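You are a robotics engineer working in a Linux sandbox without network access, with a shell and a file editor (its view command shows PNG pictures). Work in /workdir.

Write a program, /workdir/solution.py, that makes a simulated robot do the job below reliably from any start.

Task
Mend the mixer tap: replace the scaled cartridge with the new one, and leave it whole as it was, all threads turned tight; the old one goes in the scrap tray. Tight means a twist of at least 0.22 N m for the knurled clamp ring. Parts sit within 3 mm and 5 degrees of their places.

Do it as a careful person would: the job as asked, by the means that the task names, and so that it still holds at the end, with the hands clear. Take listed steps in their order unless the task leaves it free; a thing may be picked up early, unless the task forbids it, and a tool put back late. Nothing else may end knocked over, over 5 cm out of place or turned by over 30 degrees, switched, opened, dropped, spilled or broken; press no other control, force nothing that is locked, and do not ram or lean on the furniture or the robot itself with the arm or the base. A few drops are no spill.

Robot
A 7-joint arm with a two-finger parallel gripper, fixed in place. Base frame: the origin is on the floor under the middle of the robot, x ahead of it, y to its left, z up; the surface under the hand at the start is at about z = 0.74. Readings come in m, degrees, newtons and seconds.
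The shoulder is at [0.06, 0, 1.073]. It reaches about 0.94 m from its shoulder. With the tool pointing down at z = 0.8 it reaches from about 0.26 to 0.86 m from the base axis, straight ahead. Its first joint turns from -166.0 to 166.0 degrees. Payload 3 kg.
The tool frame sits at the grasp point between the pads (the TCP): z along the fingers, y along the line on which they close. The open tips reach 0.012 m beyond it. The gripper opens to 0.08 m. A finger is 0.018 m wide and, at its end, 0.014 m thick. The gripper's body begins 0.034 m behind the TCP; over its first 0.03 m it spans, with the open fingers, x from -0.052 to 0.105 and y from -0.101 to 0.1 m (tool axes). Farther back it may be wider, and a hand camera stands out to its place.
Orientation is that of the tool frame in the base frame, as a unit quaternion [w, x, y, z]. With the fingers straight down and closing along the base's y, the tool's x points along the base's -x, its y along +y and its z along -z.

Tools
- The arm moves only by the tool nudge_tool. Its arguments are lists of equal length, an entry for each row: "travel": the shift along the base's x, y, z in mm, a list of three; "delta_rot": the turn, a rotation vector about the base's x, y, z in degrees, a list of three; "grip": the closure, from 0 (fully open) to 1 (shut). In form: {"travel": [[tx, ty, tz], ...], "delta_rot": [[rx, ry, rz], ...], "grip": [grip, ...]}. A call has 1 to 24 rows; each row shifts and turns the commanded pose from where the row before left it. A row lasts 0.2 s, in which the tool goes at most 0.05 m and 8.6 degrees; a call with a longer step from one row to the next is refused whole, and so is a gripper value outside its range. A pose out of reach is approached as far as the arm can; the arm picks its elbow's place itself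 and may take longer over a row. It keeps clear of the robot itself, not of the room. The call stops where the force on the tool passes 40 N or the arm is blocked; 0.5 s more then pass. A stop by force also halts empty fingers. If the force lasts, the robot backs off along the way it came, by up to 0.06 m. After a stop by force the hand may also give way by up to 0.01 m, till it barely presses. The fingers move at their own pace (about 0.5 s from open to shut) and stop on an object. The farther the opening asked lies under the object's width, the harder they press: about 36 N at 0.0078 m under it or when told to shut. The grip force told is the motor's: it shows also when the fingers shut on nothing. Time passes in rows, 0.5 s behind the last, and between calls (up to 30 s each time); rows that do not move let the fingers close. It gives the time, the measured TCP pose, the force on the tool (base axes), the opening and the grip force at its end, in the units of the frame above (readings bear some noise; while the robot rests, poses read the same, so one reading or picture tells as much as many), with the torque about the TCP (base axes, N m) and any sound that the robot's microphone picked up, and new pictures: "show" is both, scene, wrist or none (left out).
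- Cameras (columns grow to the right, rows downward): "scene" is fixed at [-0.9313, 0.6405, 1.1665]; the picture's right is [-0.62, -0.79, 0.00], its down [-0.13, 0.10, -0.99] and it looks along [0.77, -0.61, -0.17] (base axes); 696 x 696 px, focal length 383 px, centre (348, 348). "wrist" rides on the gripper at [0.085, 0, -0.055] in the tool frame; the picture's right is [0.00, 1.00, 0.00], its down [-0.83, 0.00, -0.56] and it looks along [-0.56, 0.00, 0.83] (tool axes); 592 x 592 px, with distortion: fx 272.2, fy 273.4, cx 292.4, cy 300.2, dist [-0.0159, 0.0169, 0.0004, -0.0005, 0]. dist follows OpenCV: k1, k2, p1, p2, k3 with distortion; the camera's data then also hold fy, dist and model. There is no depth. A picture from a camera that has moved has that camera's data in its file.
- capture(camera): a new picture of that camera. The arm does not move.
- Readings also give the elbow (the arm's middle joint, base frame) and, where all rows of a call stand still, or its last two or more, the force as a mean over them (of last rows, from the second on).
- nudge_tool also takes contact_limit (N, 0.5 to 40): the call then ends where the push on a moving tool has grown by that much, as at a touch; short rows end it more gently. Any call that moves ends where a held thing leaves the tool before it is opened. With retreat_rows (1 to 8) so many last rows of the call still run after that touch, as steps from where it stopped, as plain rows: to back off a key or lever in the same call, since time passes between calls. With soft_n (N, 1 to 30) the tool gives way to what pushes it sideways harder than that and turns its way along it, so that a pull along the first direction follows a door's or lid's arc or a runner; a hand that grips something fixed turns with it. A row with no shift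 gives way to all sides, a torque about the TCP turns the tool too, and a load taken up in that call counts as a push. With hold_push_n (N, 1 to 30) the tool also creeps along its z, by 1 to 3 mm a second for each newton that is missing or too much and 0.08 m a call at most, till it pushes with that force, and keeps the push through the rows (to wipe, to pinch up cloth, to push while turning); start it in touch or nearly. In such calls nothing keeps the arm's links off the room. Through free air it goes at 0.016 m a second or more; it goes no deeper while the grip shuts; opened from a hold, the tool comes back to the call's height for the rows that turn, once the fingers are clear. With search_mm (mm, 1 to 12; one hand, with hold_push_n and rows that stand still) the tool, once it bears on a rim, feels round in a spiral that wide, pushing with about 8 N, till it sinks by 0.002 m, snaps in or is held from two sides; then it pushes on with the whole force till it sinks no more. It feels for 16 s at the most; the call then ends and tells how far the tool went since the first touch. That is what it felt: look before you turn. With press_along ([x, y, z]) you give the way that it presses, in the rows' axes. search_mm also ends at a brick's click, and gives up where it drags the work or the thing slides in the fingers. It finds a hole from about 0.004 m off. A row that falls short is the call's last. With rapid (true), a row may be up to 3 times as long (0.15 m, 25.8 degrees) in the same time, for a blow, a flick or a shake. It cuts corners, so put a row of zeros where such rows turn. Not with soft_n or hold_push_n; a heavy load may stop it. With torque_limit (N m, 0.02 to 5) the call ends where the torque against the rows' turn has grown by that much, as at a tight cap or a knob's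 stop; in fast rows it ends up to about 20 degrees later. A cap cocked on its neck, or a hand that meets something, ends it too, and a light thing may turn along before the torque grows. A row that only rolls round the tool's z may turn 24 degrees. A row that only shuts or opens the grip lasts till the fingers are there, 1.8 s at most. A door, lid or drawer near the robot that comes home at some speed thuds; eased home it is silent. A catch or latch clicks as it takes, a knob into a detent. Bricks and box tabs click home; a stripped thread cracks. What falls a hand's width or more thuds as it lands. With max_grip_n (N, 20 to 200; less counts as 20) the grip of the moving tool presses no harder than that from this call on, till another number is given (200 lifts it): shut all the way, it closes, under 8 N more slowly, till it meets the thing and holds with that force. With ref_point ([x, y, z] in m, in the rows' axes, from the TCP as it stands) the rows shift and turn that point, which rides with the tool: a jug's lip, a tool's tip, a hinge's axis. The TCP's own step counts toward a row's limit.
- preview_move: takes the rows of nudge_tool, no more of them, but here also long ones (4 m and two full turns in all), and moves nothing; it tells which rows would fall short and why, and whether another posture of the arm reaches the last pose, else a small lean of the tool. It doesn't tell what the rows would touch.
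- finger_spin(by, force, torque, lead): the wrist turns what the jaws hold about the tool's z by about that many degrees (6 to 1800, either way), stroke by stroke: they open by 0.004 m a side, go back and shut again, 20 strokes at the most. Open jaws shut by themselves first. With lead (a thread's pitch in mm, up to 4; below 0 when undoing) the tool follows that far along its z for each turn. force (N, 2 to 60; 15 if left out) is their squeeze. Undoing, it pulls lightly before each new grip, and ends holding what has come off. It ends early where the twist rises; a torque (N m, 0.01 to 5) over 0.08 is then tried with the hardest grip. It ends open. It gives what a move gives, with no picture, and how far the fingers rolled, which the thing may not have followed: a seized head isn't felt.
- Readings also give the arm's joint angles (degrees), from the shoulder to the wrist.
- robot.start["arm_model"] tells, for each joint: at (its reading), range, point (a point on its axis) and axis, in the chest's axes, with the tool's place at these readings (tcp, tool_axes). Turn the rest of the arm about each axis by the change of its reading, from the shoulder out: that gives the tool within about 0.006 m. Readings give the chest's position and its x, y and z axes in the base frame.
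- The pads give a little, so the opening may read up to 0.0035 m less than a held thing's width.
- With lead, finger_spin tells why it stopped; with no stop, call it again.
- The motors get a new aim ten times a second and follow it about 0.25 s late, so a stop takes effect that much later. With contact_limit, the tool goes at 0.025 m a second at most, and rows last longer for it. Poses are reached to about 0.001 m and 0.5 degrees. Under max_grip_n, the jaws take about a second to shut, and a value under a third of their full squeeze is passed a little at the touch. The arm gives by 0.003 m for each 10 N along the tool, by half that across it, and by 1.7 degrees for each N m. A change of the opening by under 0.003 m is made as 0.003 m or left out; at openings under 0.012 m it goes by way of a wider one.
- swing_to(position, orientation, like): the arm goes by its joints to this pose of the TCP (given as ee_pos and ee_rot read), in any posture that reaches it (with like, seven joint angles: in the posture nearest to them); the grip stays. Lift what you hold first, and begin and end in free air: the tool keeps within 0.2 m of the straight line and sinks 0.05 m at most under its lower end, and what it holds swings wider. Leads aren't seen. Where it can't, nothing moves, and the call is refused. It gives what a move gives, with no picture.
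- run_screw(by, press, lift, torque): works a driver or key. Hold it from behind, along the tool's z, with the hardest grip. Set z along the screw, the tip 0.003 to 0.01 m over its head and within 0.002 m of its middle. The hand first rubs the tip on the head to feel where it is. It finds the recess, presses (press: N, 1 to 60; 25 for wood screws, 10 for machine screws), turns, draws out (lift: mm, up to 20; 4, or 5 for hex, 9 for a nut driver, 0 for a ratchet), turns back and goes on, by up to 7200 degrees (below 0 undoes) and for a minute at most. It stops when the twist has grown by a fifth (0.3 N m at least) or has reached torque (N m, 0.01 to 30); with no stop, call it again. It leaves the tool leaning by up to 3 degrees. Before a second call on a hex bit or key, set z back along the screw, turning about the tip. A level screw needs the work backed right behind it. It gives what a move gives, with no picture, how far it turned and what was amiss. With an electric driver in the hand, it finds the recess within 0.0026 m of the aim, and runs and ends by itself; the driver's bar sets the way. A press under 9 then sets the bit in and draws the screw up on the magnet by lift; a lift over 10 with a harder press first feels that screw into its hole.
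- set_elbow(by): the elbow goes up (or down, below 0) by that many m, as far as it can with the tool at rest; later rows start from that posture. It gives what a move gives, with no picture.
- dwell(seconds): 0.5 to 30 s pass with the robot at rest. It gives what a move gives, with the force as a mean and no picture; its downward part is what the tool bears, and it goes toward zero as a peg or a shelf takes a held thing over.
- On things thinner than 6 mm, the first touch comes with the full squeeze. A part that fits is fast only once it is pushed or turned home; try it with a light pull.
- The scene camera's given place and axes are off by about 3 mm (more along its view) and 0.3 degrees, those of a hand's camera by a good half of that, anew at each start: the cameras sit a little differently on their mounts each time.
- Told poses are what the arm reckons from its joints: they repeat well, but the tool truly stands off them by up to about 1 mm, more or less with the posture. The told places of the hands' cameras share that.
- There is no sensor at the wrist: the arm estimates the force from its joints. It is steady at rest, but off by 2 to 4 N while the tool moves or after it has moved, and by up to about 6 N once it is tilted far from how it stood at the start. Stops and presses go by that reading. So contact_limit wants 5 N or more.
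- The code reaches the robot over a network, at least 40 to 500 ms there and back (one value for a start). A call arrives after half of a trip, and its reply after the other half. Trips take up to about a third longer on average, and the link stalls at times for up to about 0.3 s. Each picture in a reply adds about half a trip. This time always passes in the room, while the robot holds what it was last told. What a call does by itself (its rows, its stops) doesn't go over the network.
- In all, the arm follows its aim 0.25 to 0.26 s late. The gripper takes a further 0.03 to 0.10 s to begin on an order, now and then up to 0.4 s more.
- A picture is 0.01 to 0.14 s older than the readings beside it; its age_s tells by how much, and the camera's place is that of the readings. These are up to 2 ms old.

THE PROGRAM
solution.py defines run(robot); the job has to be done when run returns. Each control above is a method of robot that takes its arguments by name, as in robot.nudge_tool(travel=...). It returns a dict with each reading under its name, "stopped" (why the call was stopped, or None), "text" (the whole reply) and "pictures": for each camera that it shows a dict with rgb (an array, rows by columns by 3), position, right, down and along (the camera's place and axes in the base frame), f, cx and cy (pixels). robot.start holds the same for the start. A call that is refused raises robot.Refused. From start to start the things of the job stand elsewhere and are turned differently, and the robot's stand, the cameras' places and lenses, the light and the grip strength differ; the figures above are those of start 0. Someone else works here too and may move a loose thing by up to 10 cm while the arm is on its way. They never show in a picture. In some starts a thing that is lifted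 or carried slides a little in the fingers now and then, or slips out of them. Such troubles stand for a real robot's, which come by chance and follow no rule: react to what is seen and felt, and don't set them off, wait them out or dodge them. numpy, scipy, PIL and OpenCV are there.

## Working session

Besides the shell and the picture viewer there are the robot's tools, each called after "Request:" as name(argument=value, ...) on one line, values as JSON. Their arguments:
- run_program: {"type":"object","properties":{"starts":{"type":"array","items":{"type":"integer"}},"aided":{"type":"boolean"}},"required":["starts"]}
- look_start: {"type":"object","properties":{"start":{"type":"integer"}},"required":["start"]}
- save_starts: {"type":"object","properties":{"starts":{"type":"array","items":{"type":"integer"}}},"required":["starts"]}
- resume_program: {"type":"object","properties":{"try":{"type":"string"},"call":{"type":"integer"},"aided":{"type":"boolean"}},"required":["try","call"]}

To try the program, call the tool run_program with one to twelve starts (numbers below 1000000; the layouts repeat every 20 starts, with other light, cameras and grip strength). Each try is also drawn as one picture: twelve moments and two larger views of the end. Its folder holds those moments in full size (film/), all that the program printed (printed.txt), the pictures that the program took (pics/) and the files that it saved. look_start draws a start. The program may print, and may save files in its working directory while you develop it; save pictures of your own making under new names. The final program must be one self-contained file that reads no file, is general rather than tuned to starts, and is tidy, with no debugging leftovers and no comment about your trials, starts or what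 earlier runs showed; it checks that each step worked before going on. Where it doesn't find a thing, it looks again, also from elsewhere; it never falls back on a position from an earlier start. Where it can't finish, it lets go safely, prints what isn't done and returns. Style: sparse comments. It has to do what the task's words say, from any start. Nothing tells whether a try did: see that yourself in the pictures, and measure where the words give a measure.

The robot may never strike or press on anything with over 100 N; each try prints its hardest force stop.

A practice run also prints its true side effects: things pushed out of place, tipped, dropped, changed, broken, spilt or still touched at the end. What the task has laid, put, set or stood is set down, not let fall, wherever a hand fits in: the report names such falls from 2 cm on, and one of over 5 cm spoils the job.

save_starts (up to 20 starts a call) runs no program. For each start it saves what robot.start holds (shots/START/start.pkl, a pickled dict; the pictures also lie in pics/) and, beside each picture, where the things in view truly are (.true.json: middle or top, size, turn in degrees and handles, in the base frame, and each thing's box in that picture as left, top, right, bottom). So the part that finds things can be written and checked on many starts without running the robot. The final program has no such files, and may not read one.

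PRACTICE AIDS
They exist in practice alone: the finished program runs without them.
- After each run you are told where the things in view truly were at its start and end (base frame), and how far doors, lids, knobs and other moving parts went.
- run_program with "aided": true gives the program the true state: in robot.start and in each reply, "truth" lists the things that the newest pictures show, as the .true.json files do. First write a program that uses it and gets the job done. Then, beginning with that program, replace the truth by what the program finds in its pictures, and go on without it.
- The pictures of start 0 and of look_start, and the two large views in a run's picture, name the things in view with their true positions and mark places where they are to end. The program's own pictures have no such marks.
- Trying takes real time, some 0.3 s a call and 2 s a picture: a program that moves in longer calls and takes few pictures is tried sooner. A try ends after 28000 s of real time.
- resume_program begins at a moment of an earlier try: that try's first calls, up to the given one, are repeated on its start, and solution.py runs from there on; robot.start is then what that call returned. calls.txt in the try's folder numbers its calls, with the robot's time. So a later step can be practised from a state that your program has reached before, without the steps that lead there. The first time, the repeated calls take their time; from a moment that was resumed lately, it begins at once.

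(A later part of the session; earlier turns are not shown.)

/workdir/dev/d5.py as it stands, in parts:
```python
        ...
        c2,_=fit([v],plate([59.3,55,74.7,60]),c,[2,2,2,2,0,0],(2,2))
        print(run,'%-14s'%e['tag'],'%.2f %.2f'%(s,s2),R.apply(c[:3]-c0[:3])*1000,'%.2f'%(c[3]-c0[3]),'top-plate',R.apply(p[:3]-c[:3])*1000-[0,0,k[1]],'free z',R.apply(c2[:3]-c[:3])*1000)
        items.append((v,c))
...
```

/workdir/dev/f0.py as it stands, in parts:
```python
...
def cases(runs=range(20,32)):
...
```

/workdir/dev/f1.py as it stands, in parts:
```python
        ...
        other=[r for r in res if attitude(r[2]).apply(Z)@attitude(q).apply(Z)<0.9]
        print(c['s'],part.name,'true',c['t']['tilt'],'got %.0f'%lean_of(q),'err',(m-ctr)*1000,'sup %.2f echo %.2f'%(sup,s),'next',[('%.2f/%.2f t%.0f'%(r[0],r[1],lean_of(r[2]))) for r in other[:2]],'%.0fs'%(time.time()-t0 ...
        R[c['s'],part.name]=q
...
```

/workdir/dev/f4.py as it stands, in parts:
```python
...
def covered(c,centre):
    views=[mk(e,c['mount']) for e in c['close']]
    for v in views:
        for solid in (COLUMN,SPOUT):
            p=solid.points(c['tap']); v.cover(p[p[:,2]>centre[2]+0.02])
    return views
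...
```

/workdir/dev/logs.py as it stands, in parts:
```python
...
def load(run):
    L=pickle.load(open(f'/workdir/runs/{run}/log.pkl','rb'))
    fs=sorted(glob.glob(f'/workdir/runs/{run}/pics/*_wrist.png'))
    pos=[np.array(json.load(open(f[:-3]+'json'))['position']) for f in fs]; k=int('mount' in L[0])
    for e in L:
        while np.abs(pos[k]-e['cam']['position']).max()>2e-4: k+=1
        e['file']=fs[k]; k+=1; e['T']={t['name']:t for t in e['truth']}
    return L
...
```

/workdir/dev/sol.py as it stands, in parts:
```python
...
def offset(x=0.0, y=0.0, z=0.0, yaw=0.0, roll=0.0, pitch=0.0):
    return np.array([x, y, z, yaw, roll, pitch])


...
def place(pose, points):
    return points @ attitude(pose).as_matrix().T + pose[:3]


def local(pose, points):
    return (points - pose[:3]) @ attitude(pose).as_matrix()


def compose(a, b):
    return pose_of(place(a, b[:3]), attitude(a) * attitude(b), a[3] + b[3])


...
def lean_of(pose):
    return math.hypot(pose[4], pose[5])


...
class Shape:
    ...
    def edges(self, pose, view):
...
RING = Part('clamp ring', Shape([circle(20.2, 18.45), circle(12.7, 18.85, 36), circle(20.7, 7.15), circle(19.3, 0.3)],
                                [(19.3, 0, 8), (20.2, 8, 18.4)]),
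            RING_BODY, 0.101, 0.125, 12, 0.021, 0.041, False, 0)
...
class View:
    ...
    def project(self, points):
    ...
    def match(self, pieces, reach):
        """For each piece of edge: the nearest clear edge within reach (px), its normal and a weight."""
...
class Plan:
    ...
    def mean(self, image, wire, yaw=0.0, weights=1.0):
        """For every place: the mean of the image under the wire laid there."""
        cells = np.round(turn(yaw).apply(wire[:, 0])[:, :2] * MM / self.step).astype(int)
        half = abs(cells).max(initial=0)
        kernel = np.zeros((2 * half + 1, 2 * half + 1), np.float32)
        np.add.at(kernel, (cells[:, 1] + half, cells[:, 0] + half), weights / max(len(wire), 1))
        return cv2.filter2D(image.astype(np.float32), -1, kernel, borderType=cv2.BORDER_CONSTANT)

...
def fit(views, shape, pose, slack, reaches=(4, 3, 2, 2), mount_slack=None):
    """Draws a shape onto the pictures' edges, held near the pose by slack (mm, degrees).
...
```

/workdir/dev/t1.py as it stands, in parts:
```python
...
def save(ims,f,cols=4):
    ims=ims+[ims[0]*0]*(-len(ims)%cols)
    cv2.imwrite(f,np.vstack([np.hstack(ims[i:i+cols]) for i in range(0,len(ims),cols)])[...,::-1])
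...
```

```bash
cd /workdir && sed -n 800,1300p dev/sol.py
```

```text
                return
        raise Failure('the tap is not where it was')

    def measure_held(self, view):
        part = self.part
        if abs(self.arm.width - part.width) > 0.006:
            raise Lost
        near = around(view.hand, 3, 0, 3, 6 * part.keyed)
        far = [hand for slid in around(view.hand, 7, 0, 7, 14 * part.keyed, 12) for hand in around(slid, 3, 0, 3, 0, 4)]
        for hands, least in ((near, 0.62), (near + far, 0.4)):
            seeds = [compose(hand, self.held) for hand in hands]
            pose, support = best_fit(view, part.shape, seeds, (2, 2, 2, 4 * part.keyed, 1, 1))
            if support > least:
                self.held = compose(inverse(view.hand), pose)
                return

    def seat(self, part):
        return compose(self.tap, offset(z=part.seat))

    def on_tap(self, part):
        """How far the part on the tap is off its seat, or None if it is not there."""
        view = self.look()
        self.measure_tap(view)
        seeds = [self.seat(part) + offset(z=rise * MM) for rise in (0, 2, 4, 7, 11)]
        pose, support = best_fit(view, part.shape.above(part.sunk), seeds, (0.5, 0.5, 2, 3 * part.keyed, 0.4, 0.4))
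        if support > 0.45 and looks_like(view, part, pose):
            return compose(inverse(self.seat(part)), pose)
        return None

    def inspect(self, part):
        self.arm.cross(self.seat(part) + offset(z=part.grip + 0.045))
        return self.on_tap(part)

    # ------------------------------------------------------------ choosing places

    def things(self, without=None):
        fixed = [(shape, self.tap) for shape in (PLATE, SPOUT, COLUMN, CROWN, LEAFLET_SPACE)] + [(TRAY, self.tray)]
        return fixed + [(part.shape, pose) for part, pose in self.loose.items() if part is not without]

    def awkwardness(self, hand):
        """The cost of a pose near the arm's limits or turned far round."""
        roll, reach = bearing(hand) - Arm.unwound(hand)[3], apart(place(hand, 0.21 * Z), SHOULDER)
        return (max(ROLL_LOW - roll, roll - ROLL_HIGH, 0) / 4 + 200 * max(reach - 0.76, 0)
                + abs(wrap(hand[3] - self.tap[3])) / 400)

    def strain(self, hand, without=None):
        """The cost of a pose of the open hand, crowding included."""
        points = np.vstack([shape.points(pose) for shape, pose in self.things(without)])
        return 400 * max(0.025 - clearance(hand, points), 0) + self.awkwardness(hand)

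    def free_spots(self, view, part, hands, yaws):
        """Places on the bench with room for the part and for these hands over it, the best first."""
        footprint = np.vstack([FOOTPRINT, *[HANDLE * [1.1, k, 0] for k in (0.7, 1.4, 2.1, 2.8) if part is LEVER]])

        def cost(spot):
            crowding = sum(max(0.13 - apart(spot, other), 0) for other in self.loose.values())
            return (30 * clutter(view, spot, footprint) + sum(self.strain(compose(spot, hand)) for hand in hands)
                    + 40 * crowding + 4 * abs(apart(spot, self.tap) - 0.23))

        return sorted((compose(self.tap, offset(x, y, yaw=yaw)) for x in (-0.21, -0.19, -0.16)
                       for y in np.arange(-0.25, 0.26, 0.025) for yaw in yaws), key=cost)

    def free_spot(self, part):
        return self.free_spots(self.look_from(-0.17, 0), part, [offset(z=part.grip)], (0, -60, 60))[0]

    def reachable(self, hands, tried):
        """The first of these poses that the arm can come down to; poses like those tried in vain are passed over."""
        tried = list(tried)
        for hand in hands:
            if not any(apart(hand, other) < 0.04 and alike(hand, other, 12) for other in tried):
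                near = compose(hand, offset(z=0.04))
                if self.arm.reaches(near + offset(z=max(CARRY - near[2], 0)), near, hand):
                    return hand
                tried.append(hand)
                if len(tried) > 60:
                    break
        raise Failure('no grasp is within reach')

    def grasp_fallen(self, part, pose, tried):
        """The grasp that has room and lets the part be turned farthest upright, and the width it closes on."""
        crowned = apart(pose, self.tap) < 0.035 and pose[2] > TABLE + 0.08
        points = np.vstack([shape.points(at) for shape, at in self.things(part) if not (crowned and shape is CROWN)])
        own, ranked = part.shape.points(pose), []
        for hand, width in grasps(part.body, pose):
            opening = opening_for(width)
            if (place(hand, hand_corners(opening))[:, 2].min() < TABLE + 0.0015
                    or clearance(hand, own, opening, width / 2 + 0.004) < 0.001):
                continue
            way_in = [compose(hand, offset(z=0.04)) + offset(z=rise) for rise in (0.02, 0.05, 0.09)]
            room = min(clearance(step, points, opening) for step in [hand, *way_in])
            held = compose(inverse(hand), pose)
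            shallow = -place(held, part.body.length / 2 * MM * Z)[2]
            cost = (best_release(part, held, width)[1] + 25000 * max(0.005 - room, 0) + 500 * max(0.02 - room, 0)
                    + 10 * self.awkwardness(hand) + 300 * shallow + lean_of(hand) * (1 if crowned else 0.1))
            ranked.append((cost, hand, width))
        ranked.sort(key=lambda entry: entry[0])
        chosen = self.reachable([hand for _, hand, _ in ranked], tried)
        return next((hand, width) for _, hand, width in ranked if hand is chosen)

    def grasp_for(self, view, part):
        pose = self.loose[part]

        def cost(hand):
            tips = clutter(view, upright(hand, pose[2], hand[3]), FINGERTIPS) * (part.shape is not CARTRIDGE)
            return self.strain(hand, part) + 10 * tips + part.keyed * abs(wrap(hand[3] - pose[3])) / 100

        yaws = range(-40, 41, 10) if part.keyed else range(0, 360, 10)
        return min((compose(pose, offset(z=part.grip, yaw=yaw)) for yaw in yaws), key=cost)

    def over_tray(self):
        """The pose that stands the old cartridge in the tray, leaning no more than the reach asks for."""
        spot = compose(upright(self.tray, TABLE + 0.004, bearing(self.tray)), offset(-0.022))
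        for pitch in (0, 10, 15, 20, 25, 35):
            hand = compose(compose(spot, offset(pitch=-pitch)), offset(z=OLD.grip))
            beyond = hand + np.r_[turn(hand[3]).apply(0.015 * X), 0, 0, 0]
            if self.arm.reaches(beyond + offset(z=CARRY - hand[2]), beyond):
                return hand
        raise Failure('the scrap tray is out of reach')

    def in_tray(self, pose):
        return bool(np.all(abs(local(self.tray, pose[:3])[:2]) < [0.055, 0.065]))

    # ------------------------------------------------------------ handling

    def shut_on(self, width):
        self.arm.set_grip(1.0)
        if abs(self.arm.width - width) > 0.004:
            raise Lost

    def carry(self, part, held):
        self.part, self.held = part, held
        self.arm.lift(CARRY - self.arm.pose[2])
        self.look()

    def let_go(self, grip=0.0):
        self.part = None
        self.arm.set_grip(grip)

    def sits_well(self):
        slip = place(self.held, self.part.grip * Z)
        return lean_of(self.held) < 6 and abs(slip[0]) < 0.007 and abs(slip[2]) < 0.007

    def hand_for(self, pose):
        return compose(pose, inverse(self.held))

    def pick(self, part):
        arm = self.arm
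        for _ in range(6):
            hand = self.grasp_for(self.locate(part), part)
            arm.cross(hand + offset(z=0.045))
            pose = refit(self.look(), part, self.loose[part])
            if pose is None:
                continue
            pose[2] = max(pose[2], self.tap[2])
            if not part.keyed:
                pose[3] = hand[3]
            self.loose[part] = pose
            hand = upright(pose, pose[2] + part.grip, hand[3])
            arm.go(hand + offset(z=0.035))
            arm.go(hand, 0.005, contact_limit=12)
            seen = refit(self.look(), part, pose)
            if arm.pose[2] - hand[2] < 0.003 and seen is not None and apart(seen, hand) < 0.004:
                self.shut_on(part.width)
                held = compose(inverse(arm.pose), seen)
                return self.carry(part, held * [1, 0, 1, 1, 1, 1])
        raise Failure(f'the {part.name} could not be picked up')

    def set_down(self, hand, floor):
        """Lowers the hand till the held part stands on the floor, and leaves it there."""
        def lowered(gap):
            lowest = self.part.shape.points(compose(hand, self.held))[:, 2].min()
            return hand + offset(z=floor + gap - lowest)

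        self.arm.cross(lowered(0.035))
        self.look()
        self.arm.go(lowered(0.002), 0.005, contact_limit=12)
        self.arm.press(4, 8)
        left = compose(self.arm.pose, self.held)
        self.let_go(0.4 if self.part.shape is CARTRIDGE else 0.0)
        self.arm.lift(0.05)
        self.arm.grip = 0.0
        return left

    def park(self, spot):
        part = self.part
        self.loose[part] = left = self.set_down(self.hand_for(spot), spot[2])
        pose = spot_part(self.look(), part, left, 0.06)
        if pose is None:
            self.locate(part)
        else:
            self.loose[part] = pose

    def turn_over(self, part, pose, tried):
        """Takes a fallen part to a free spot, turning it towards upright; gives where it was left."""
        arm, bench = self.arm, self.look_from(-0.17, 0)
        hand, width = self.grasp_fallen(part, pose, tried)
        tried.append(hand)
        near, ajar = compose(hand, offset(z=0.04)), 1 - opening_for(width) / OPENING
        arm.grip = ajar
        try:
            arm.cross(near)
            arm.go(hand, 0.004, contact_limit=10)
            if np.linalg.norm(arm.pose[:3] - hand[:3]) > 0.004:
                raise Lost
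            self.shut_on(width)
        except Lost:
            arm.set_grip(ajar)
            arm.go(near, 0.01)
            raise
        self.part, self.held = part, compose(inverse(arm.pose), pose)
        arm.go(near, 0.006)
        arm.lift(max(CARRY - arm.pose[2], 0.01))
        view = arm.look()
        seen, support = fit([view], part.body.core, compose(view.hand, self.held), (2, 2, 2, 0, 3, 3), (8, 6, 4, 3, 2))
        if support > 0.45:
            self.held = compose(inverse(view.hand), seen)
        release = best_release(part, self.held, width)[0]
        next_hand = release * [1, 1, 1, 1, -1, -1] if lean_of(compose(release, self.held)) > 60 else offset(z=part.grip)
        spots = self.free_spots(bench, part, [release, next_hand], range(0, 360, 30))
        hand = self.reachable([compose(spot, release) for spot in spots], [])
        arm.cross(hand + offset(z=0.02))
        arm.go(hand + offset(z=-0.002), 0.002, contact_limit=6)
        middle = place(compose(arm.pose, self.held), part.body.length / 2 * MM * Z)
        self.let_go(ajar)
        arm.go(compose(arm.pose, offset(z=0.04)), 0.005)
        tried.clear()
        return middle

    def retrieve(self, part):
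        """Finds a part that has fallen and stands it where it can be picked up; the old cartridge may stay in its tray."""
        near, tried = None, []
        self.loose.pop(part, None)
        for _ in range(9):
            self.arm.grip = 0.0
            pose = self.find_fallen(part, near)
            near = place(pose, part.body.length / 2 * MM * Z)
            standing = lean_of(pose) < 6 and pose[2] < TABLE + 0.007
            if standing:
                pose = upright(pose, pose[2], pose[3])
            yaws = range(-40, 41, 10) if part is LEVER else range(0, 360, 10)
            hands = [compose(pose, offset(z=part.grip, yaw=yaw)) for yaw in yaws]
            if standing and min(map(self.strain, hands)) < 3 or part is OLD and self.in_tray(near):
                self.loose[part] = pose
                return
            try:
                near = self.turn_over(part, pose, tried)
            except Lost:
                near = None if self.part else near
                self.let_go(self.arm.grip if self.part is None else 0.0)
                self.arm.lift(max(CARRY - self.arm.pose[2], 0.01))
        raise Failure(f'the {part.name} could not be stood up again')

    def scrap(self):
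        """Stands the held old cartridge in the scrap tray; False if it did not end there."""
        for _ in range(4):
            hand, last = self.over_tray(), self.tray
            self.arm.cross(hand + offset(z=CARRY - hand[2]))
            self.tray = spot_tray(self.look(), last, 0.25)
            if self.tray is None:
                self.find_tray()
            if apart(self.tray, last) < 0.01:
                break
        self.loose[OLD] = self.set_down(hand, TABLE + 0.004)
        self.arm.lift(CARRY - self.arm.pose[2])
        self.tray = spot_tray(self.look(), self.tray, 0.25)
        if self.tray is None:
            self.find_tray()
        return self.in_tray(self.loose[OLD])

    # ------------------------------------------------------------ work on the tap

    def grasp_on_tap(self, part, off):
        hand = self.seat(part) + offset(z=off[2] + part.grip)
        self.arm.go(hand, 0.005, contact_limit=15) or self.arm.go(hand, 0.005, contact_limit=20)
        if self.arm.pose[2] - hand[2] > 0.004:
            raise Lost
        self.shut_on(part.width)

    def regrip_ring(self, roll):
        """Takes a fresh, centred hold on the ring at that roll of the wrist; gives its height over its seat."""
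        arm = self.arm
        self.let_go(0.25)
        arm.twist(arm.roll - roll, step=22)
        off = self.on_tap(RING)
        if off is None:
            raise Lost
        arm.go(upright(self.tap, self.seat(RING)[2] + off[2] + RING.grip, arm.pose[3]), 0.005)
        self.shut_on(RING.width)
        return off[2]

    def unscrew(self):
        arm = self.arm
        for _ in range(9):
            rise = self.regrip_ring(ROLL_HIGH)
            arm.twist(arm.roll - ROLL_LOW, THREAD_LEAD)
            if rise > 0.002:
                before = arm.pose[2]
                arm.lift(0.005, 0.002)
                if arm.pose[2] - before > 0.0035:
                    return
                arm.lift(-0.005)
        raise Failure('the clamp ring does not come off')

    def is_tight(self):
        """Turns on slowly and feels the twist: the pads slip on a tight ring."""
        twists = []
        for _ in range(8):
            self.arm.twist(-5)
            twists.append(self.arm.reply['torque'][2])
        return np.mean(sorted(twists)[-3:]) > 0.38 and np.mean(twists) > 0.2

    def screw_down(self):
        arm = self.arm
        for _ in range(12):
            rise = self.regrip_ring(ROLL_LOW)
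            stroke = arm.roll - (ROLL_HIGH - 40)
            if rise > 0.0038:
                arm.twist(stroke, hold_push_n=5)
            elif (not arm.twist(stroke, THREAD_LEAD, torque_limit=0.3) or rise < 0.0005) and rise < 0.0018:
                if self.is_tight():
                    arm.twist(2)
                    return True
        return False

    def take_off(self, part, off):
        if part is RING:
            self.arm.go(self.seat(part) + offset(z=off[2] + part.grip), 0.005, contact_limit=15)
            self.unscrew()
        else:
            self.grasp_on_tap(part, off)
        self.arm.lift(0.02, 0.005)
        self.carry(part, offset(z=-part.grip))

    def align(self, strict):
        """Brings the held part just over its place; False if strict and it has slid too far in the fingers."""
        arm, part = self.arm, self.part
        goal = self.hand_for(self.tap + offset(z=part.poised))
        arm.cross(goal + offset(z=max(CARRY - goal[2], 0.01)))
        for gap in (0.012, 0, 0, 0, 0, None):
            self.measure_tap(self.look())
            if strict and not self.sits_well():
                return False
            goal = self.hand_for(self.tap + offset(z=part.poised))
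            miss = compose(arm.pose, self.held) - self.tap - offset(z=part.poised)
            if gap is None or math.hypot(*miss[:2]) < 0.35 * MM and abs(miss[2]) < 2 * MM and abs(wrap(miss[3])) < 1:
                return True
            # Coming from above each time keeps the joints' friction the same.
            arm.go(goal + offset(z=0.008 + gap), 0.01)
            arm.lift(-0.008, 0.004)

    def insert(self, strict):
        """Lets the held part sink into its place under a light push; False if it does not."""
        arm, part = self.arm, self.part

        def sunk():
            return compose(arm.pose, self.held)[2] - self.seat(part)[2] < (0.0062 if part is RING else 0.005)

        for _ in range(3):
            if not self.align(strict):
                return False
            arm.press(7, 24 if part is NEW else 14, soft_n=5)
            if not sunk():
                arm.press(10, 4, search_mm=3)
            if sunk():
                self.part = None
                return True
        return False

    def push_home(self, part, force):
        self.arm.press(force, 16, soft_n=5)
        self.arm.press(2, 10, soft_n=3)

    def is_home(self, part):
        self.let_go()
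        self.arm.lift(0.035)
        self.arm.go(self.seat(part) + offset(z=part.grip + 0.045))
        off = self.on_tap(part)
        return off is not None and off[2] < 0.001 and abs(off[3]) < 4

    # ------------------------------------------------------------ steps

    def prepare(self):
        self.find_tap()
        self.calibrate()
        self.find_tray()
        self.find_spare()
        self.first_views = self.overview()

    def remove(self, part):
        for _ in range(5):
            try:
                spot = None if part is OLD else self.free_spot(part)
                off = self.inspect(part)
                if off is not None:
                    self.take_off(part, off)
                else:
                    self.locate(part)
                    if part is not OLD or self.in_tray(self.loose[OLD]):
                        return
                    self.pick(part)
                if part is not OLD:
                    return self.park(spot)
                if self.scrap():
                    return
            except Lost:
                self.let_go()
        raise Failure(f'the {part.name} could not be removed')

    def install(self, part):
        off = None
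        for attempt in range(7):
            try:
                self.arm.snapped = False
                if off is None:
                    self.pick(part)
                    if not self.insert(strict=attempt < 3):
                        self.park(self.loose[part])
                        continue
                    del self.loose[part]
                elif part is RING:
                    self.arm.go(self.seat(part) + offset(z=off[2] + part.grip), 0.005, contact_limit=15)
                else:
                    self.grasp_on_tap(part, off)
                if part is RING:
                    fast = self.screw_down()
                else:
                    self.push_home(part, part.push if off is None else min(part.push + 4, 30))
                    fast = self.arm.snapped or part is NEW or off is not None
                if self.is_home(part) and fast:
                    return
            except Lost:
                self.let_go()
            off = self.inspect(part)
        raise Failure(f'the {part.name} could not be fitted')

    def withdraw(self):
        """Puts down what is held, if it can, and takes the hand clear."""
        if self.part is not None:
            try:
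                self.park(self.free_spot(self.part))
            except (Failure, Lost):
                pass
        self.let_go()
        self.arm.lift(max(TABLE + 0.3 - self.arm.pose[2], 0.01))


def run(robot):
    job = Job(robot)
    steps = [('find the tap, the scrap tray and the new cartridge', job.prepare)]
    steps += [(f'remove the {part.name}', partial(job.remove, part)) for part in (LEVER, SHROUD, RING, OLD)]
    steps += [(f'fit the {part.name}', partial(job.install, part)) for part in (NEW, RING, SHROUD, LEVER)]
    try:
        while steps:
            steps[0][1]()
            steps.pop(0)
        print('The tap is mended.')
    except (Failure, robot.Refused) as trouble:
        print(f'Stopped: {trouble}. Not done: {"; ".join(name for name, _ in steps)}.')
    try:
        job.withdraw()
    except (Lost, robot.Refused) as trouble:
        print(f'The hand could not be taken clear: {trouble}')
```

```bash
cd /workdir && cat /tmp/o1 | tail -70; cat dev/hook.py; cat dev/x2.py; cat dev/build.sh; cat dev/brief.sh
```

```text
20 lever         cand [-20   7   0]  true   0 got   1 err [ 0.4 -0.3  0.9]     sup 0.68 next 0.41 blue -0.06 15s cross shr 0.39 cla 0.00 old 0.39


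# ================================================================ DEV HOOK
import pickle as _pk, sys as _sys, traceback as _tb
_LOG = []; _depth = [0]; _job = [None]; _last = [0]
def _f(v):
    if isinstance(v, Part): return v.name
    if isinstance(v, np.ndarray) and v.shape == (6,): return '[%.1f %.1f %.1f y%.1f %.1f %.1f]' % (*(v[:3] * 1000), *v[3:])
    if isinstance(v, (float, np.floating)): return '%.4f' % v
    if isinstance(v, View): return 'view'
    if callable(v) or isinstance(v, Shape): return '.'
    return str(v)
def _p(*a): print('%6.1f' % _job[0].arm.reply['time'], ' ' * _depth[0] + ' '.join(map(str, a)))
_bf = best_fit
def best_fit(*a, **k):
    r = _bf(*a, **k); _last[0] = r[1]; return r
_look0 = Arm.look
def _look(self):
    v = _look0(self); j = _job[0]; fr = _sys._getframe(1); names = []
    while fr and len(names) < 12:
        if fr.f_code.co_name not in ('w', 'look', '<lambda>'): names.append(fr.f_code.co_name)
        fr = fr.f_back
    o = self.reply
    _LOG.append(dict(tag='/'.join(names[:3]), o={k: x for k, x in o.items() if k not in ('pictures', 'truth', 'text')}, cam={k: x for k, x in o['pictures']['wrist'].items() if k != 'rgb'},
                     truth=o.get('truth', []), mount=self.mount, tap=j.tap, held=j.held, part=j.part and j.part.name, loose={p.name: q for p, q in j.loose.items()}, tray=j.tray))
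    _pk.dump(_LOG, open('log.pkl', 'wb')); return v
Arm.look = _look
_note0 = Arm.note
def _note(self, reply):
    _note0(self, reply)
    if _job[0] and (reply['stopped'] or reply.get('heard') or 'out of reach' in reply['text']): _p('!', str(reply['stopped'])[:70], reply.get('heard'), 'OUT OF REACH' * ('out of reach' in reply['text']), _f(self.pose), reply['wrist_force'])
Arm.note = _note
def _wrap(cls, name, pre=False, extra=lambda s: ''):
    f = getattr(cls, name) if cls else globals()[name]
    def w(*a, **k):
        args = ' '.join(_f(x) for x in a[1:]) + ''.join(' %s=%s' % (n, x) for n, x in k.items() if n != 'press_along')
        if pre: _p(name, args)
        _depth[0] += pre
        try: r = f(*a, **k)
        except Exception as e:
            _depth[0] -= pre; _p(name, 'raised', repr(e), 'w', _job[0].arm.width); raise
        _depth[0] -= pre
        if not pre or r is not None or extra(a[0]): _p(name, '' if pre else args, '->', _f(r), extra(a[0]))
        return r
    if cls: setattr(cls, name, w)
    else: globals()[name] = w
_sup = lambda s: 'sup %.2f #%d' % (_last[0], len(_LOG))
for _n in ('remove', 'install', 'pick', 'park', 'scrap', 'take_off', 'insert', 'screw_down', 'find_tap', 'find_part', 'withdraw'): _wrap(Job, _n, True)
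for _n in ('spot_tap', 'spot_part', 'spot_tray', 'refit'): _wrap(None, _n, False, _sup)
for _n in ('free_spot', 'grasp_for', 'over_tray', 'set_down', 'is_home', 'in_tray'): _wrap(Job, _n)
_wrap(Job, 'on_tap', False, lambda s: _sup(s) + ' tap ' + _f(s.tap))
_wrap(Job, 'calibrate', False, lambda s: _f(s.tap) + ' mount ' + _f(s.arm.mount))
_wrap(Job, 'measure_held', False, lambda s: _f(s.held) + _sup(s) + ' w %.4f' % s.arm.width)
_wrap(Job, 'align', False, lambda s: 'miss ' + _f(compose(inverse(s.tap + offset(z=s.part.poised)), compose(s.arm.pose, s.held))))
_wrap(Job, 'shut_on', False, lambda s: 'w %.4f gf %.1f' % (s.arm.width, s.arm.reply['grasp_force']))
_wrap(Arm, 'press', False, lambda s: 'F %s ' % s.reply['wrist_force'] + (_f(compose(inverse(_job[0].tap), compose(s.pose, _job[0].held)))))
_tw = []
_twist0 = Arm.twist
def _twist(self, by, *a, **k):
    y = self.pose[3]; r = _twist0(self, by, *a, **k)
    if by == -5: _tw.append(self.reply['torque'][2])
    elif self.grip == 1: _p('twist %.0f of %.0f' % (self.pose[3] - y, by), 'F', self.reply['wrist_force'], 'T', self.reply['torque'][2])
    return r
Arm.twist = _twist
_wrap(Job, 'is_tight', False, lambda s: str(_tw[-8:]))
_init0 = Job.__init__
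def _init(self, robot):
    _init0(self, robot); _job[0] = self
Job.__init__ = _init
_run0 = run
def run(robot):
    try: _run0(robot)
    except Exception: _tb.print_exc(file=_sys.stdout)
    print('END t=%.0f pics=%d' % (_job[0].arm.reply['time'], len(_LOG)))
    print(' ' * 3000)

def _run0(robot):
    job = Job(robot); arm = job.arm
    rng = np.random.default_rng(int(abs(robot.start['ee_pos'][1]) * 1e5))
    job.prepare()
    NAME = {LEVER: 'mixer lever', SHROUD: 'mixer shroud', RING: 'knurled clamp ring', OLD: 'scaled cartridge', NEW: 'new cartridge'}
    def overview(tag):
        T = {}
        for y in (0.15, -0.15):
            job.look_from(-0.11, y); _LOG[-1]['tag'] = tag
            T.update({t['name']: t for t in arm.reply['truth']})
        return T
    overview('ref')
    for part in (LEVER, SHROUD, RING, OLD, NEW):
        try:
            if part is NEW:
                job.pick(NEW); goal = job.tap + offset(z=CARRY - job.tap[2])
            else:
                job.take_off(part, job.inspect(part))
                goal = compose(job.tap, offset(rng.uniform(-0.2, -0.1), rng.uniform(-0.2, 0.2), CARRY - job.tap[2], rng.uniform(-40, 40)))
            goal = arm.unwound(goal) + offset(roll=rng.uniform(-20, 20), pitch=rng.uniform(-20, 20))
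            n = 10; k = int(rng.integers(2, 8))
            change = goal - arm.pose; change[3] = np.clip(change[3], -50, 50)
            travel, turns = arm.steps(np.linspace(arm.pose, arm.pose + change, n + 1))
            job.part = None; arm.grip = 0.0
            arm.note(robot.nudge_tool(travel=(travel / MM).tolist(), delta_rot=turns.tolist(), grip=[1.0] * k + [0.0] * (n - k)))
        except Lost:
            job.let_go()
        arm.still(8)
        T = overview('over ' + part.name)
        t = T.get(NAME[part]); print('FELL', part.name, t and (np.round(local(job.tap, np.array(t['centre'])) * 1000), t['tilt']))
        if t is None: continue
        c = np.array(t['centre'])
        for roll in (90, 0, -90, -180):
            arm.cross(compose(upright(c + rng.normal(0, 0.004, 3), CARRY + 0.01, bearing(c) - roll), offset(-0.06)))
            arm.look(); _LOG[-1]['tag'] = 'close ' + part.name
        if part is not NEW and apart(c, job.tap) < 0.02 and c[2] > 0.82: break
    _pk.dump(_LOG, open('log.pkl', 'wb'))
cd /workdir; cat dev/sol.py dev/hook.py > solution.py; python3 -c "import solution"
for r in "$@"; do echo "== $r"; grep -h "!\|raised\|is_tight\|is_home.*False\|-> None sup\|Stopped\|mended\|END\|Trace\|Error\|search_mm\|insert  -> False" /workdir/runs/$r/printed.txt | grep -v "None pop\|spot_tap" | cut -c1-170; done
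```

```bash
cd /workdir && ls dev runs; cat dev/f4.py; cat dev/f0.py; cat dev/logs.py; ps aux | grep python | head
```

```text
dev:
aided.py
base.py
brief.sh
build.sh
d1.py
d2.py
d3.py
d4.py
d5.py
d6.py
d7.py
e1.py
e10.py
e2.py
e3.py
e4.py
e5.py
e6.py
e7.py
e8.py
e9.py
f0.py
f1.py
f2.py
f3.py
f4.py
hook.py
lay.py
logs.py
mont.py
mount.pkl
mount2.pkl
off.py
pick.py
sol.py
sol_v1.py
t1.py
t2.py
t3.py
t4.py
t5.py
t6.py
t7.py
t8.py
t9.py
vis.py
x1.py
x2.py

runs:
002_start0
003_start0
004_start0
005_start0
006_start0
007_start0
008_start0
009_start0
010_start0
011_start0
012_start0
013_start0
014_start0
015_start1
016_start1
017_start12
017_start3
017_start5
017_start9
018_start20
018_start21
018_start22
018_start24
019_start23
019_start25
019_start26
019_start27
019_start28
019_start29
019_start30
019_start31
019_start32
019_start33
019_start34
019_start35
020_start32
021_start20
021_start21
021_start22
021_start23
021_start24
021_start25
021_start26
021_start27
021_start28
021_start29
021_start30
021_start31
from f0 import *
import sol
def covered(c,centre):
    views=[mk(e,c['mount']) for e in c['close']]
    for v in views:
        for solid in (COLUMN,SPOUT):
            p=solid.points(c['tap']); v.cover(p[p[:,2]>centre[2]+0.02])
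    return views
def overlay(v,shape,pose,c,half,label):
    im,M=crop(v,c,half,220,label)
    for u in v.project(place(pose,shape.edges(pose,v))[:,0]): cv2.circle(im,tuple(np.round((M@np.r_[u,1])*16).astype(int).tolist()),10,(0,255,0),-1,cv2.LINE_AA,4)
    return im
if __name__=='__main__':
    R={}; f0=sol.fit; LOG=[]
    def fit2(views,shape,*a,**k):
        r=f0(views,shape,*a,**k); LOG.append((shape,r)); return r
    sol.fit=fit2
    for c in cases(range(int(sys.argv[1]),int(sys.argv[2]))):
        part=c['part']; ctr=np.array(c['t']['centre'])
        over=[mk(e,c['mount']) for e in c['over']]; bef=[mk(e,c['mount']) for e in c['ref']]
        for v in over:
            v.cover(CROWN.points(c['tap']),24)
            for p in PARTS.values():
                if (c['s'],p.name) in R: v.cover(p.shape.points(R[c['s'],p.name]),24)
        centre=spot_changes(over,bef,c['tap'])[0]
        if ctr[2]>0.85: centre=place(c['tap'],0.125*Z)
        views=covered(c,centre); t0=time.time(); LOG.clear()
        q,sup=spot_fallen(views,part,centre)
        if q is None: print(c['s'],part.name,'NONE'); continue
        R[c['s'],part.name]=q
        other=sorted([r for sh,r in LOG if (part is not LEVER or sh is part.shape) and axis_of(r[0])@axis_of(q)<0.9],key=lambda r:-r[1])
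        m=place(q,np.array([-35*(part is LEVER),0,15 if part is LEVER else part.body.length/2])*MM)
        bl=np.median([np.median(v.colour_at(q,circle(16,10))[:,2]) for v in views])
        txt='%d %-13s cand %-14s true %3d got %3.0f err %-20s sup %.2f next %.2f blue %.2f %.0fs'%(c['s'],part.name,np.round((centre-ctr)*1000).astype(int),c['t']['tilt'],lean_of(q),np.round((m-ctr)*1000,1),sup,other[0][1],bl,time.time()-t0)
        if len(sys.argv)>3: txt+=' cross '+' '.join('%s %.2f'%(p.name[:3],spot_fallen(views,p,centre)[1]) for p in (LEVER,SHROUD,RING,OLD) if p is not part)
        print(txt,flush=True)
    pickle.dump(R,open(f'/tmp/R{sys.argv[1]}.pkl','wb'))
import sys; sys.path.insert(0,'/workdir/dev')
from t1 import *
PARTS={p.name:p for p in (LEVER,SHROUD,RING,OLD,NEW)}
def cases(runs=range(20,32)):
    for s in runs:
        L=load(f'021_start{s}'); ref=[e for e in L if e['tag']=='ref']
        for n,p in PARTS.items():
            over=[e for e in L if e['tag']=='over '+n]; close=[e for e in L if e['tag']=='close '+n]
            if not close: continue
            T={}
            for e in over+close: T.update(e['T'])
            yield dict(s=s,part=p,ref=ref,over=over,close=close,t=T[NAME[n]],T=T,tap=close[0]['tap'],tray=close[0]['tray'],mount=close[0]['mount'])
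def crop(v,c,half=0.045,size=220,label=''):
    uv=v.project(np.array(c)); h=half*v.focal[0]/((c-v.eye)@v.axes[2]); k=size/2/h
    M=np.array([[k,0,size/2-k*uv[0]],[0,k,size/2-k*uv[1]]]); im=cv2.warpAffine(v.picture['rgb'],M,(size,size),flags=cv2.INTER_CUBIC)
    cv2.putText(im,label,(3,14),0,0.45,(255,255,0),1); return im,M
if __name__=='__main__':
    names=sys.argv[1].split(','); ims=[]
    for c in cases():
        if c['part'].name.split()[0] in names:
            for e in c['close']: ims.append(crop(mk(e,c['mount']),np.array(c['t']['centre']),0.075 if c['part'] is LEVER else 0.05,label='%d t%d'%(c['s'],c['t']['tilt']))[0])
    save(ims,'/tmp/a.png',8)
import pickle,glob,os,json,numpy as np,cv2
def load(run):
    L=pickle.load(open(f'/workdir/runs/{run}/log.pkl','rb'))
    fs=sorted(glob.glob(f'/workdir/runs/{run}/pics/*_wrist.png'))
    pos=[np.array(json.load(open(f[:-3]+'json'))['position']) for f in fs]; k=int('mount' in L[0])
    for e in L:
        while np.abs(pos[k]-e['cam']['position']).max()>2e-4: k+=1
        e['file']=fs[k]; k+=1; e['T']={t['name']:t for t in e['truth']}
    return L
def rgb(e): return cv2.imread(e['file'])[...,::-1].copy()
agent     4497  0.0  0.0   7696  3264 ?        S    16:09   0:00 timeout 570 python3 f4.py 20 23 x
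agent     4592  0.0  0.0   4320  2624 ?        S    16:10   0:00 grep python
```

```bash
cd /workdir/dev && cat > f5.py <<'EOF'
from f4 import *
import sol
def sharp(views,shape,pose,s):
    out=[];
    for v in views:
        p=shape.edges(pose,v)
        if len(p)<25: continue
        w=place(pose,p); t,n,wt=v.match(w,2); m=((v.project(w[:,0])-t)*n).sum(1)
        out.append(wt*np.exp(-0.5*(m/s)**2))
    return np.concatenate(out).mean()
R={}
for k in (20,26): R.update(pickle.load(open(f'/tmp/R{k}.pkl','rb')))
for c in cases():
    if c['part'] is not RING: continue
    q=R[c['s'],RING.name]; views=covered(c,np.array(c['t']['centre'])); b=RING.body
    a,sa=fit(views,b.core,q,(3,3,3,0,6,6),(4,3,3,2,2))
    f,sf=fit(views,b.core,compose(q,offset(z=0.019,roll=179)),(3,3,3,0,6,6),(4,3,3,2,2))
    print(c['s'],'true',c['t']['tilt'],'got %.0f'%lean_of(a),'z %.1f'%(1000*(c['t']['centre'][2]-0.74)),'%.2f %.2f'%(sa,sf),[ '%.2f %.2f'%(sharp(views,b.core,a,s),sharp(views,b.core,f,s)) for s in (0.6,0.4)])
EOF
OMP_NUM_THREADS=1 python3 f5.py; cat /tmp/o1
```

```text
20 true 0 got 1 z 10.0 0.86 0.61 ['0.74 0.45', '0.62 0.35']
21 true 78 got 79 z 21.0 0.71 0.58 ['0.57 0.43', '0.45 0.33']
22 true 38 got 36 z 19.0 0.81 0.63 ['0.68 0.46', '0.56 0.34']
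23 true 0 got 1 z 10.0 0.85 0.61 ['0.72 0.45', '0.59 0.35']
24 true 180 got 180 z 9.0 0.78 0.76 ['0.64 0.59', '0.52 0.45']
25 true 90 got 92 z 21.0 0.67 0.52 ['0.52 0.36', '0.40 0.27']
26 true 0 got 1 z 26.0 0.82 0.60 ['0.68 0.44', '0.54 0.32']
28 true 90 got 92 z 21.0 0.75 0.57 ['0.62 0.42', '0.50 0.31']
29 true 21 got 20 z 16.0 0.76 0.56 ['0.59 0.38', '0.46 0.26']
30 true 0 got 1 z 10.0 0.74 0.57 ['0.54 0.44', '0.38 0.34']
31 true 0 got 1 z 10.0 0.83 0.62 ['0.70 0.46', '0.57 0.34']
20 lever         cand [-20   7   0]  true   0 got   1 err [ 0.4 -0.3  0.9]     sup 0.68 next 0.41 blue -0.06 15s cross shr 0.39 cla 0.00 old 0.39
20 shroud        cand [4 8 6]        true 180 got 179 err [ 0.6 -1.   0.6]     sup 0.63 next 0.40 blue -0.11 5s cross lev 0.41 cla 0.00 old 0.50
```

```bash
cd /workdir/dev && python3 - <<'EOF'
from f0 import *
ims=[]
for s in (20,23,26,29):
    L=load(f'021_start{s}'); ref=[e for e in L if e['tag']=='ref']
    ims.append(rgb(ref[0]))
    for n,t in ref[0]['T'].items():
        if 'tray' in n or 'new' in n: print(s,n,np.round(local(ref[0]['tap'],np.array(t['centre']))*1000),t.get('size'),t.get('turn'),{k:v for k,v in t.items() if k not in('name','centre','size','box')}, 'tap yaw',ref[0]['tap'][3])
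save(ims,'/tmp/a.png',2)
EOF
for s in 28 32 34; do echo == $s; ls ../runs/019_start$s; grep -n "left the tool\|Stopped" ../runs/019_start$s/printed.txt ../runs/019_start$s/calls.txt | cut -c1-220; done
```

```text
20 new cartridge [-142.  234.   34.] [0.035, 0.037, 0.068] None {'yaw': 45.0, 'tilt': 0, 'foot_top_z': [0.74, 0.808]} tap yaw 45.06080831214971
== 28
calls.txt
film
film.png
log.pkl
pics
printed.txt
solution.py
../runs/019_start28/printed.txt:102: 303.7   ! stopped in row 7: the held thing left the tool; the commanded pose is  None  [650.6 177.6 927.5 y44.9 -1.6 0.9] [-2.0, 0.5, -0.3]
../runs/019_start28/printed.txt:118:Stopped: the clamp ring could not be located. Not done: fit the clamp ring; fit the shroud; fit the lever.
== 32
calls.txt
film
film.png
log.pkl
pics
printed.txt
solution.py
../runs/019_start32/printed.txt:26:  75.2   ! stopped in row 3: the held thing left the tool; the commanded pose is  None  [723.0 249.5 926.0 y45.2 -0.1 0.2] [-0.6, 1.1, -1.7]
../runs/019_start32/printed.txt:34:  92.8   ! stopped in row 6: the held thing left the tool; the commanded pose is  thud  [685.8 71.8 927.5 y45.2 -0.4 0.2] [0.0, 0.9, 0.5]
../runs/019_start32/printed.txt:80:Stopped: the shroud could not be located. Not done: remove the shroud; remove the clamp ring; remove the old cartridge; fit the new cartridge; fit the clamp ring; fit the shroud; fit th
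== 34
calls.txt
film
film.png
log.pkl
pics
printed.txt
solution.py
../runs/019_start34/printed.txt:53: 167.3   ! stopped in row 7: the held thing left the tool; the commanded pose is  thud  [624.2 174.1 926.8 y145.8 0.3 0.3] [0.9, 0.2, -0.9]
../runs/019_start34/printed.txt:117:Stopped: the clamp ring could not be picked up. Not done: fit the clamp ring; fit the shroud; fit the lever.Traceback (most recent call last):
  File "<stdin>", line 7, in <module>
KeyError: 'centre'
```

View /tmp/a.png

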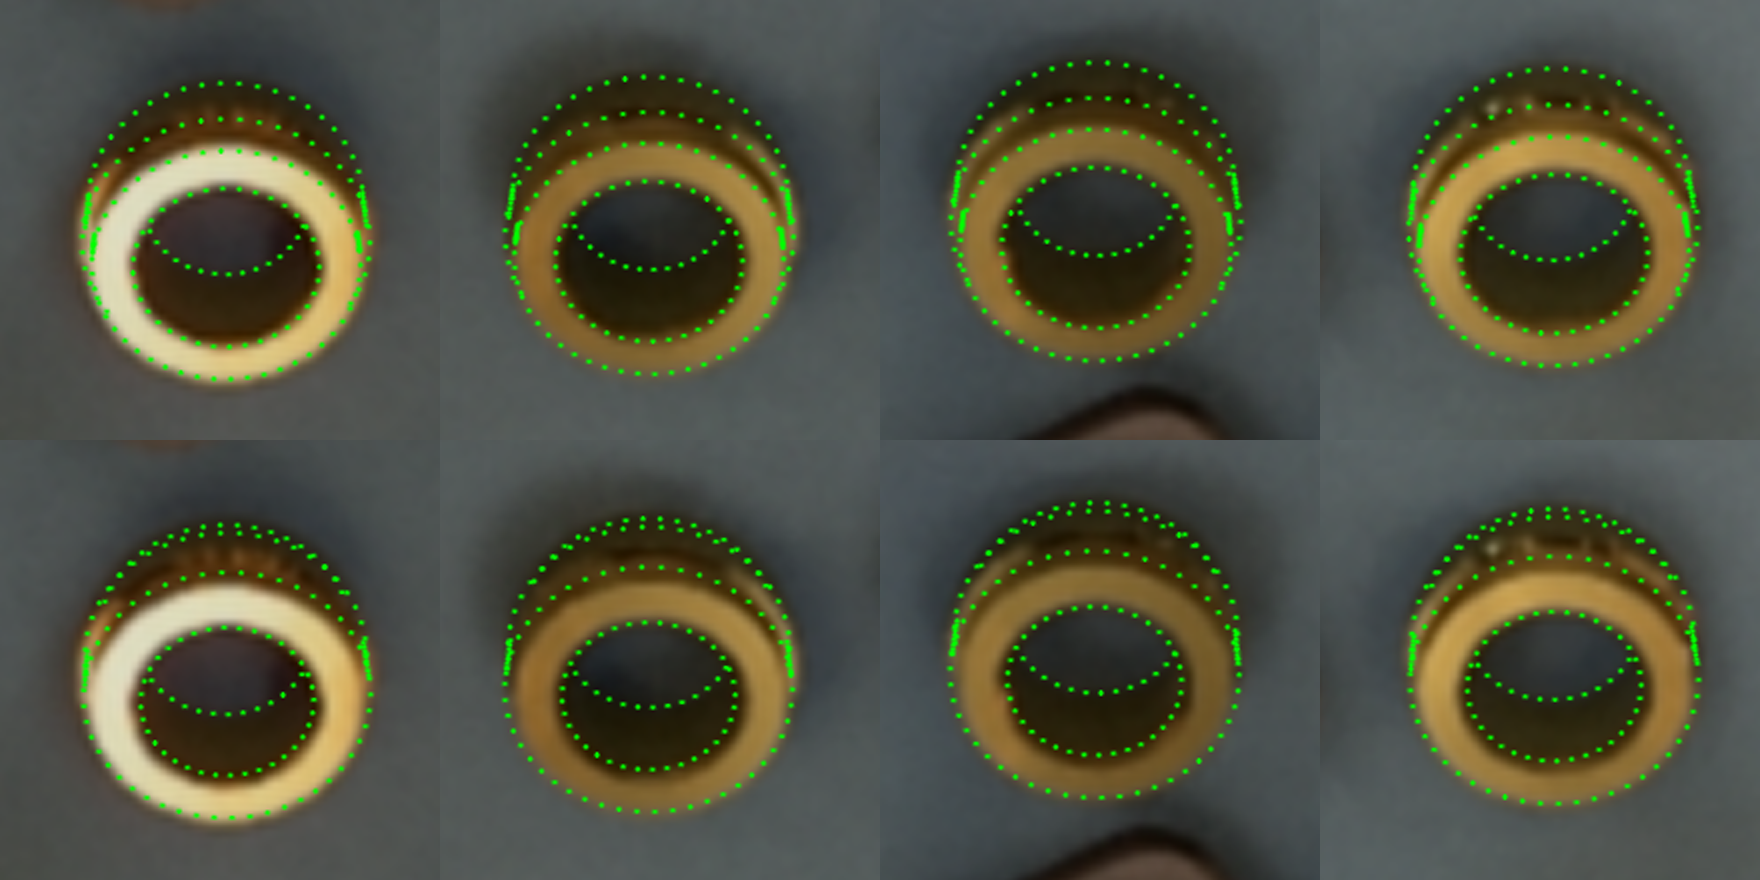

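```bash
cd /workdir/dev && python3 - <<'EOF'
from f0 import *
ims=[]
for s in (20,23,26,29):
    L=load(f'021_start{s}'); ref=[e for e in L if e['tag']=='ref']
    ims.append(rgb(ref[0]))
    for n,t in ref[0]['T'].items():
        if 'tray' in n or 'new' in n: print(s,n,np.round(local(ref[0]['tap'],np.array(t.get('centre',t.get('top'))))*1000),{k:v for k,v in t.items() if k not in('name','centre','box')}, 'tap yaw %.0f'%ref[0]['tap'][3])
save(ims,'/tmp/b.png',2)
EOF
```

```text
20 new cartridge [-142.  234.   34.] {'size': [0.035, 0.037, 0.068], 'yaw': 45.0, 'tilt': 0, 'foot_top_z': [0.74, 0.808]} tap yaw 45
20 scrap tray [ -47. -265.    4.] {'top': [0.807, 0.099, 0.744], 'size': [0.148, 0.128], 'yaw': -54.0} tap yaw 45
20 spare parts tray [ -7. 238.   5.] {'size': [0.13, 0.13, 0.011], 'yaw': -42.0, 'tilt': 0, 'foot_top_z': [0.74, 0.751]} tap yaw 45
23 new cartridge [-62. 245.  38.] {'size': [0.035, 0.037, 0.068], 'yaw': 116.0, 'tilt': 0, 'foot_top_z': [0.744, 0.812]} tap yaw 45
23 scrap tray [ -42. -251.    4.] {'top': [0.8, 0.04, 0.744], 'size': [0.148, 0.128], 'yaw': -21.0} tap yaw 45
23 spare parts tray [-93. 233.   5.] {'size': [0.13, 0.13, 0.011], 'yaw': -70.0, 'tilt': 0, 'foot_top_z': [0.74, 0.751]} tap yaw 45
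26 new cartridge [-104.  275.   38.] {'size': [0.035, 0.037, 0.068], 'yaw': 136.0, 'tilt': 0, 'foot_top_z': [0.744, 0.812]} tap yaw 45
26 scrap tray [ -64. -225.    4.] {'top': [0.8, -0.061, 0.744], 'size': [0.148, 0.128], 'yaw': -48.0} tap yaw 45
26 spare parts tray [-74. 252.   5.] {'size': [0.13, 0.13, 0.011], 'yaw': -71.0, 'tilt': 0, 'foot_top_z': [0.74, 0.751]} tap yaw 45
29 new cartridge [-116.  341.   34.] {'size': [0.035, 0.037, 0.068], 'yaw': -65.0, 'tilt': 0, 'foot_top_z': [0.74, 0.808]} tap yaw 45
29 scrap tray [ -14. -267.    4.] {'top': [0.937, 0.015, 0.744], 'size': [0.148, 0.128], 'yaw': -42.0} tap yaw 45
29 spare parts tray [-78. 218.   5.] {'size': [0.13, 0.13, 0.011], 'yaw': -30.0, 'tilt': 0, 'foot_top_z': [0.74, 0.751]} tap yaw 45
```

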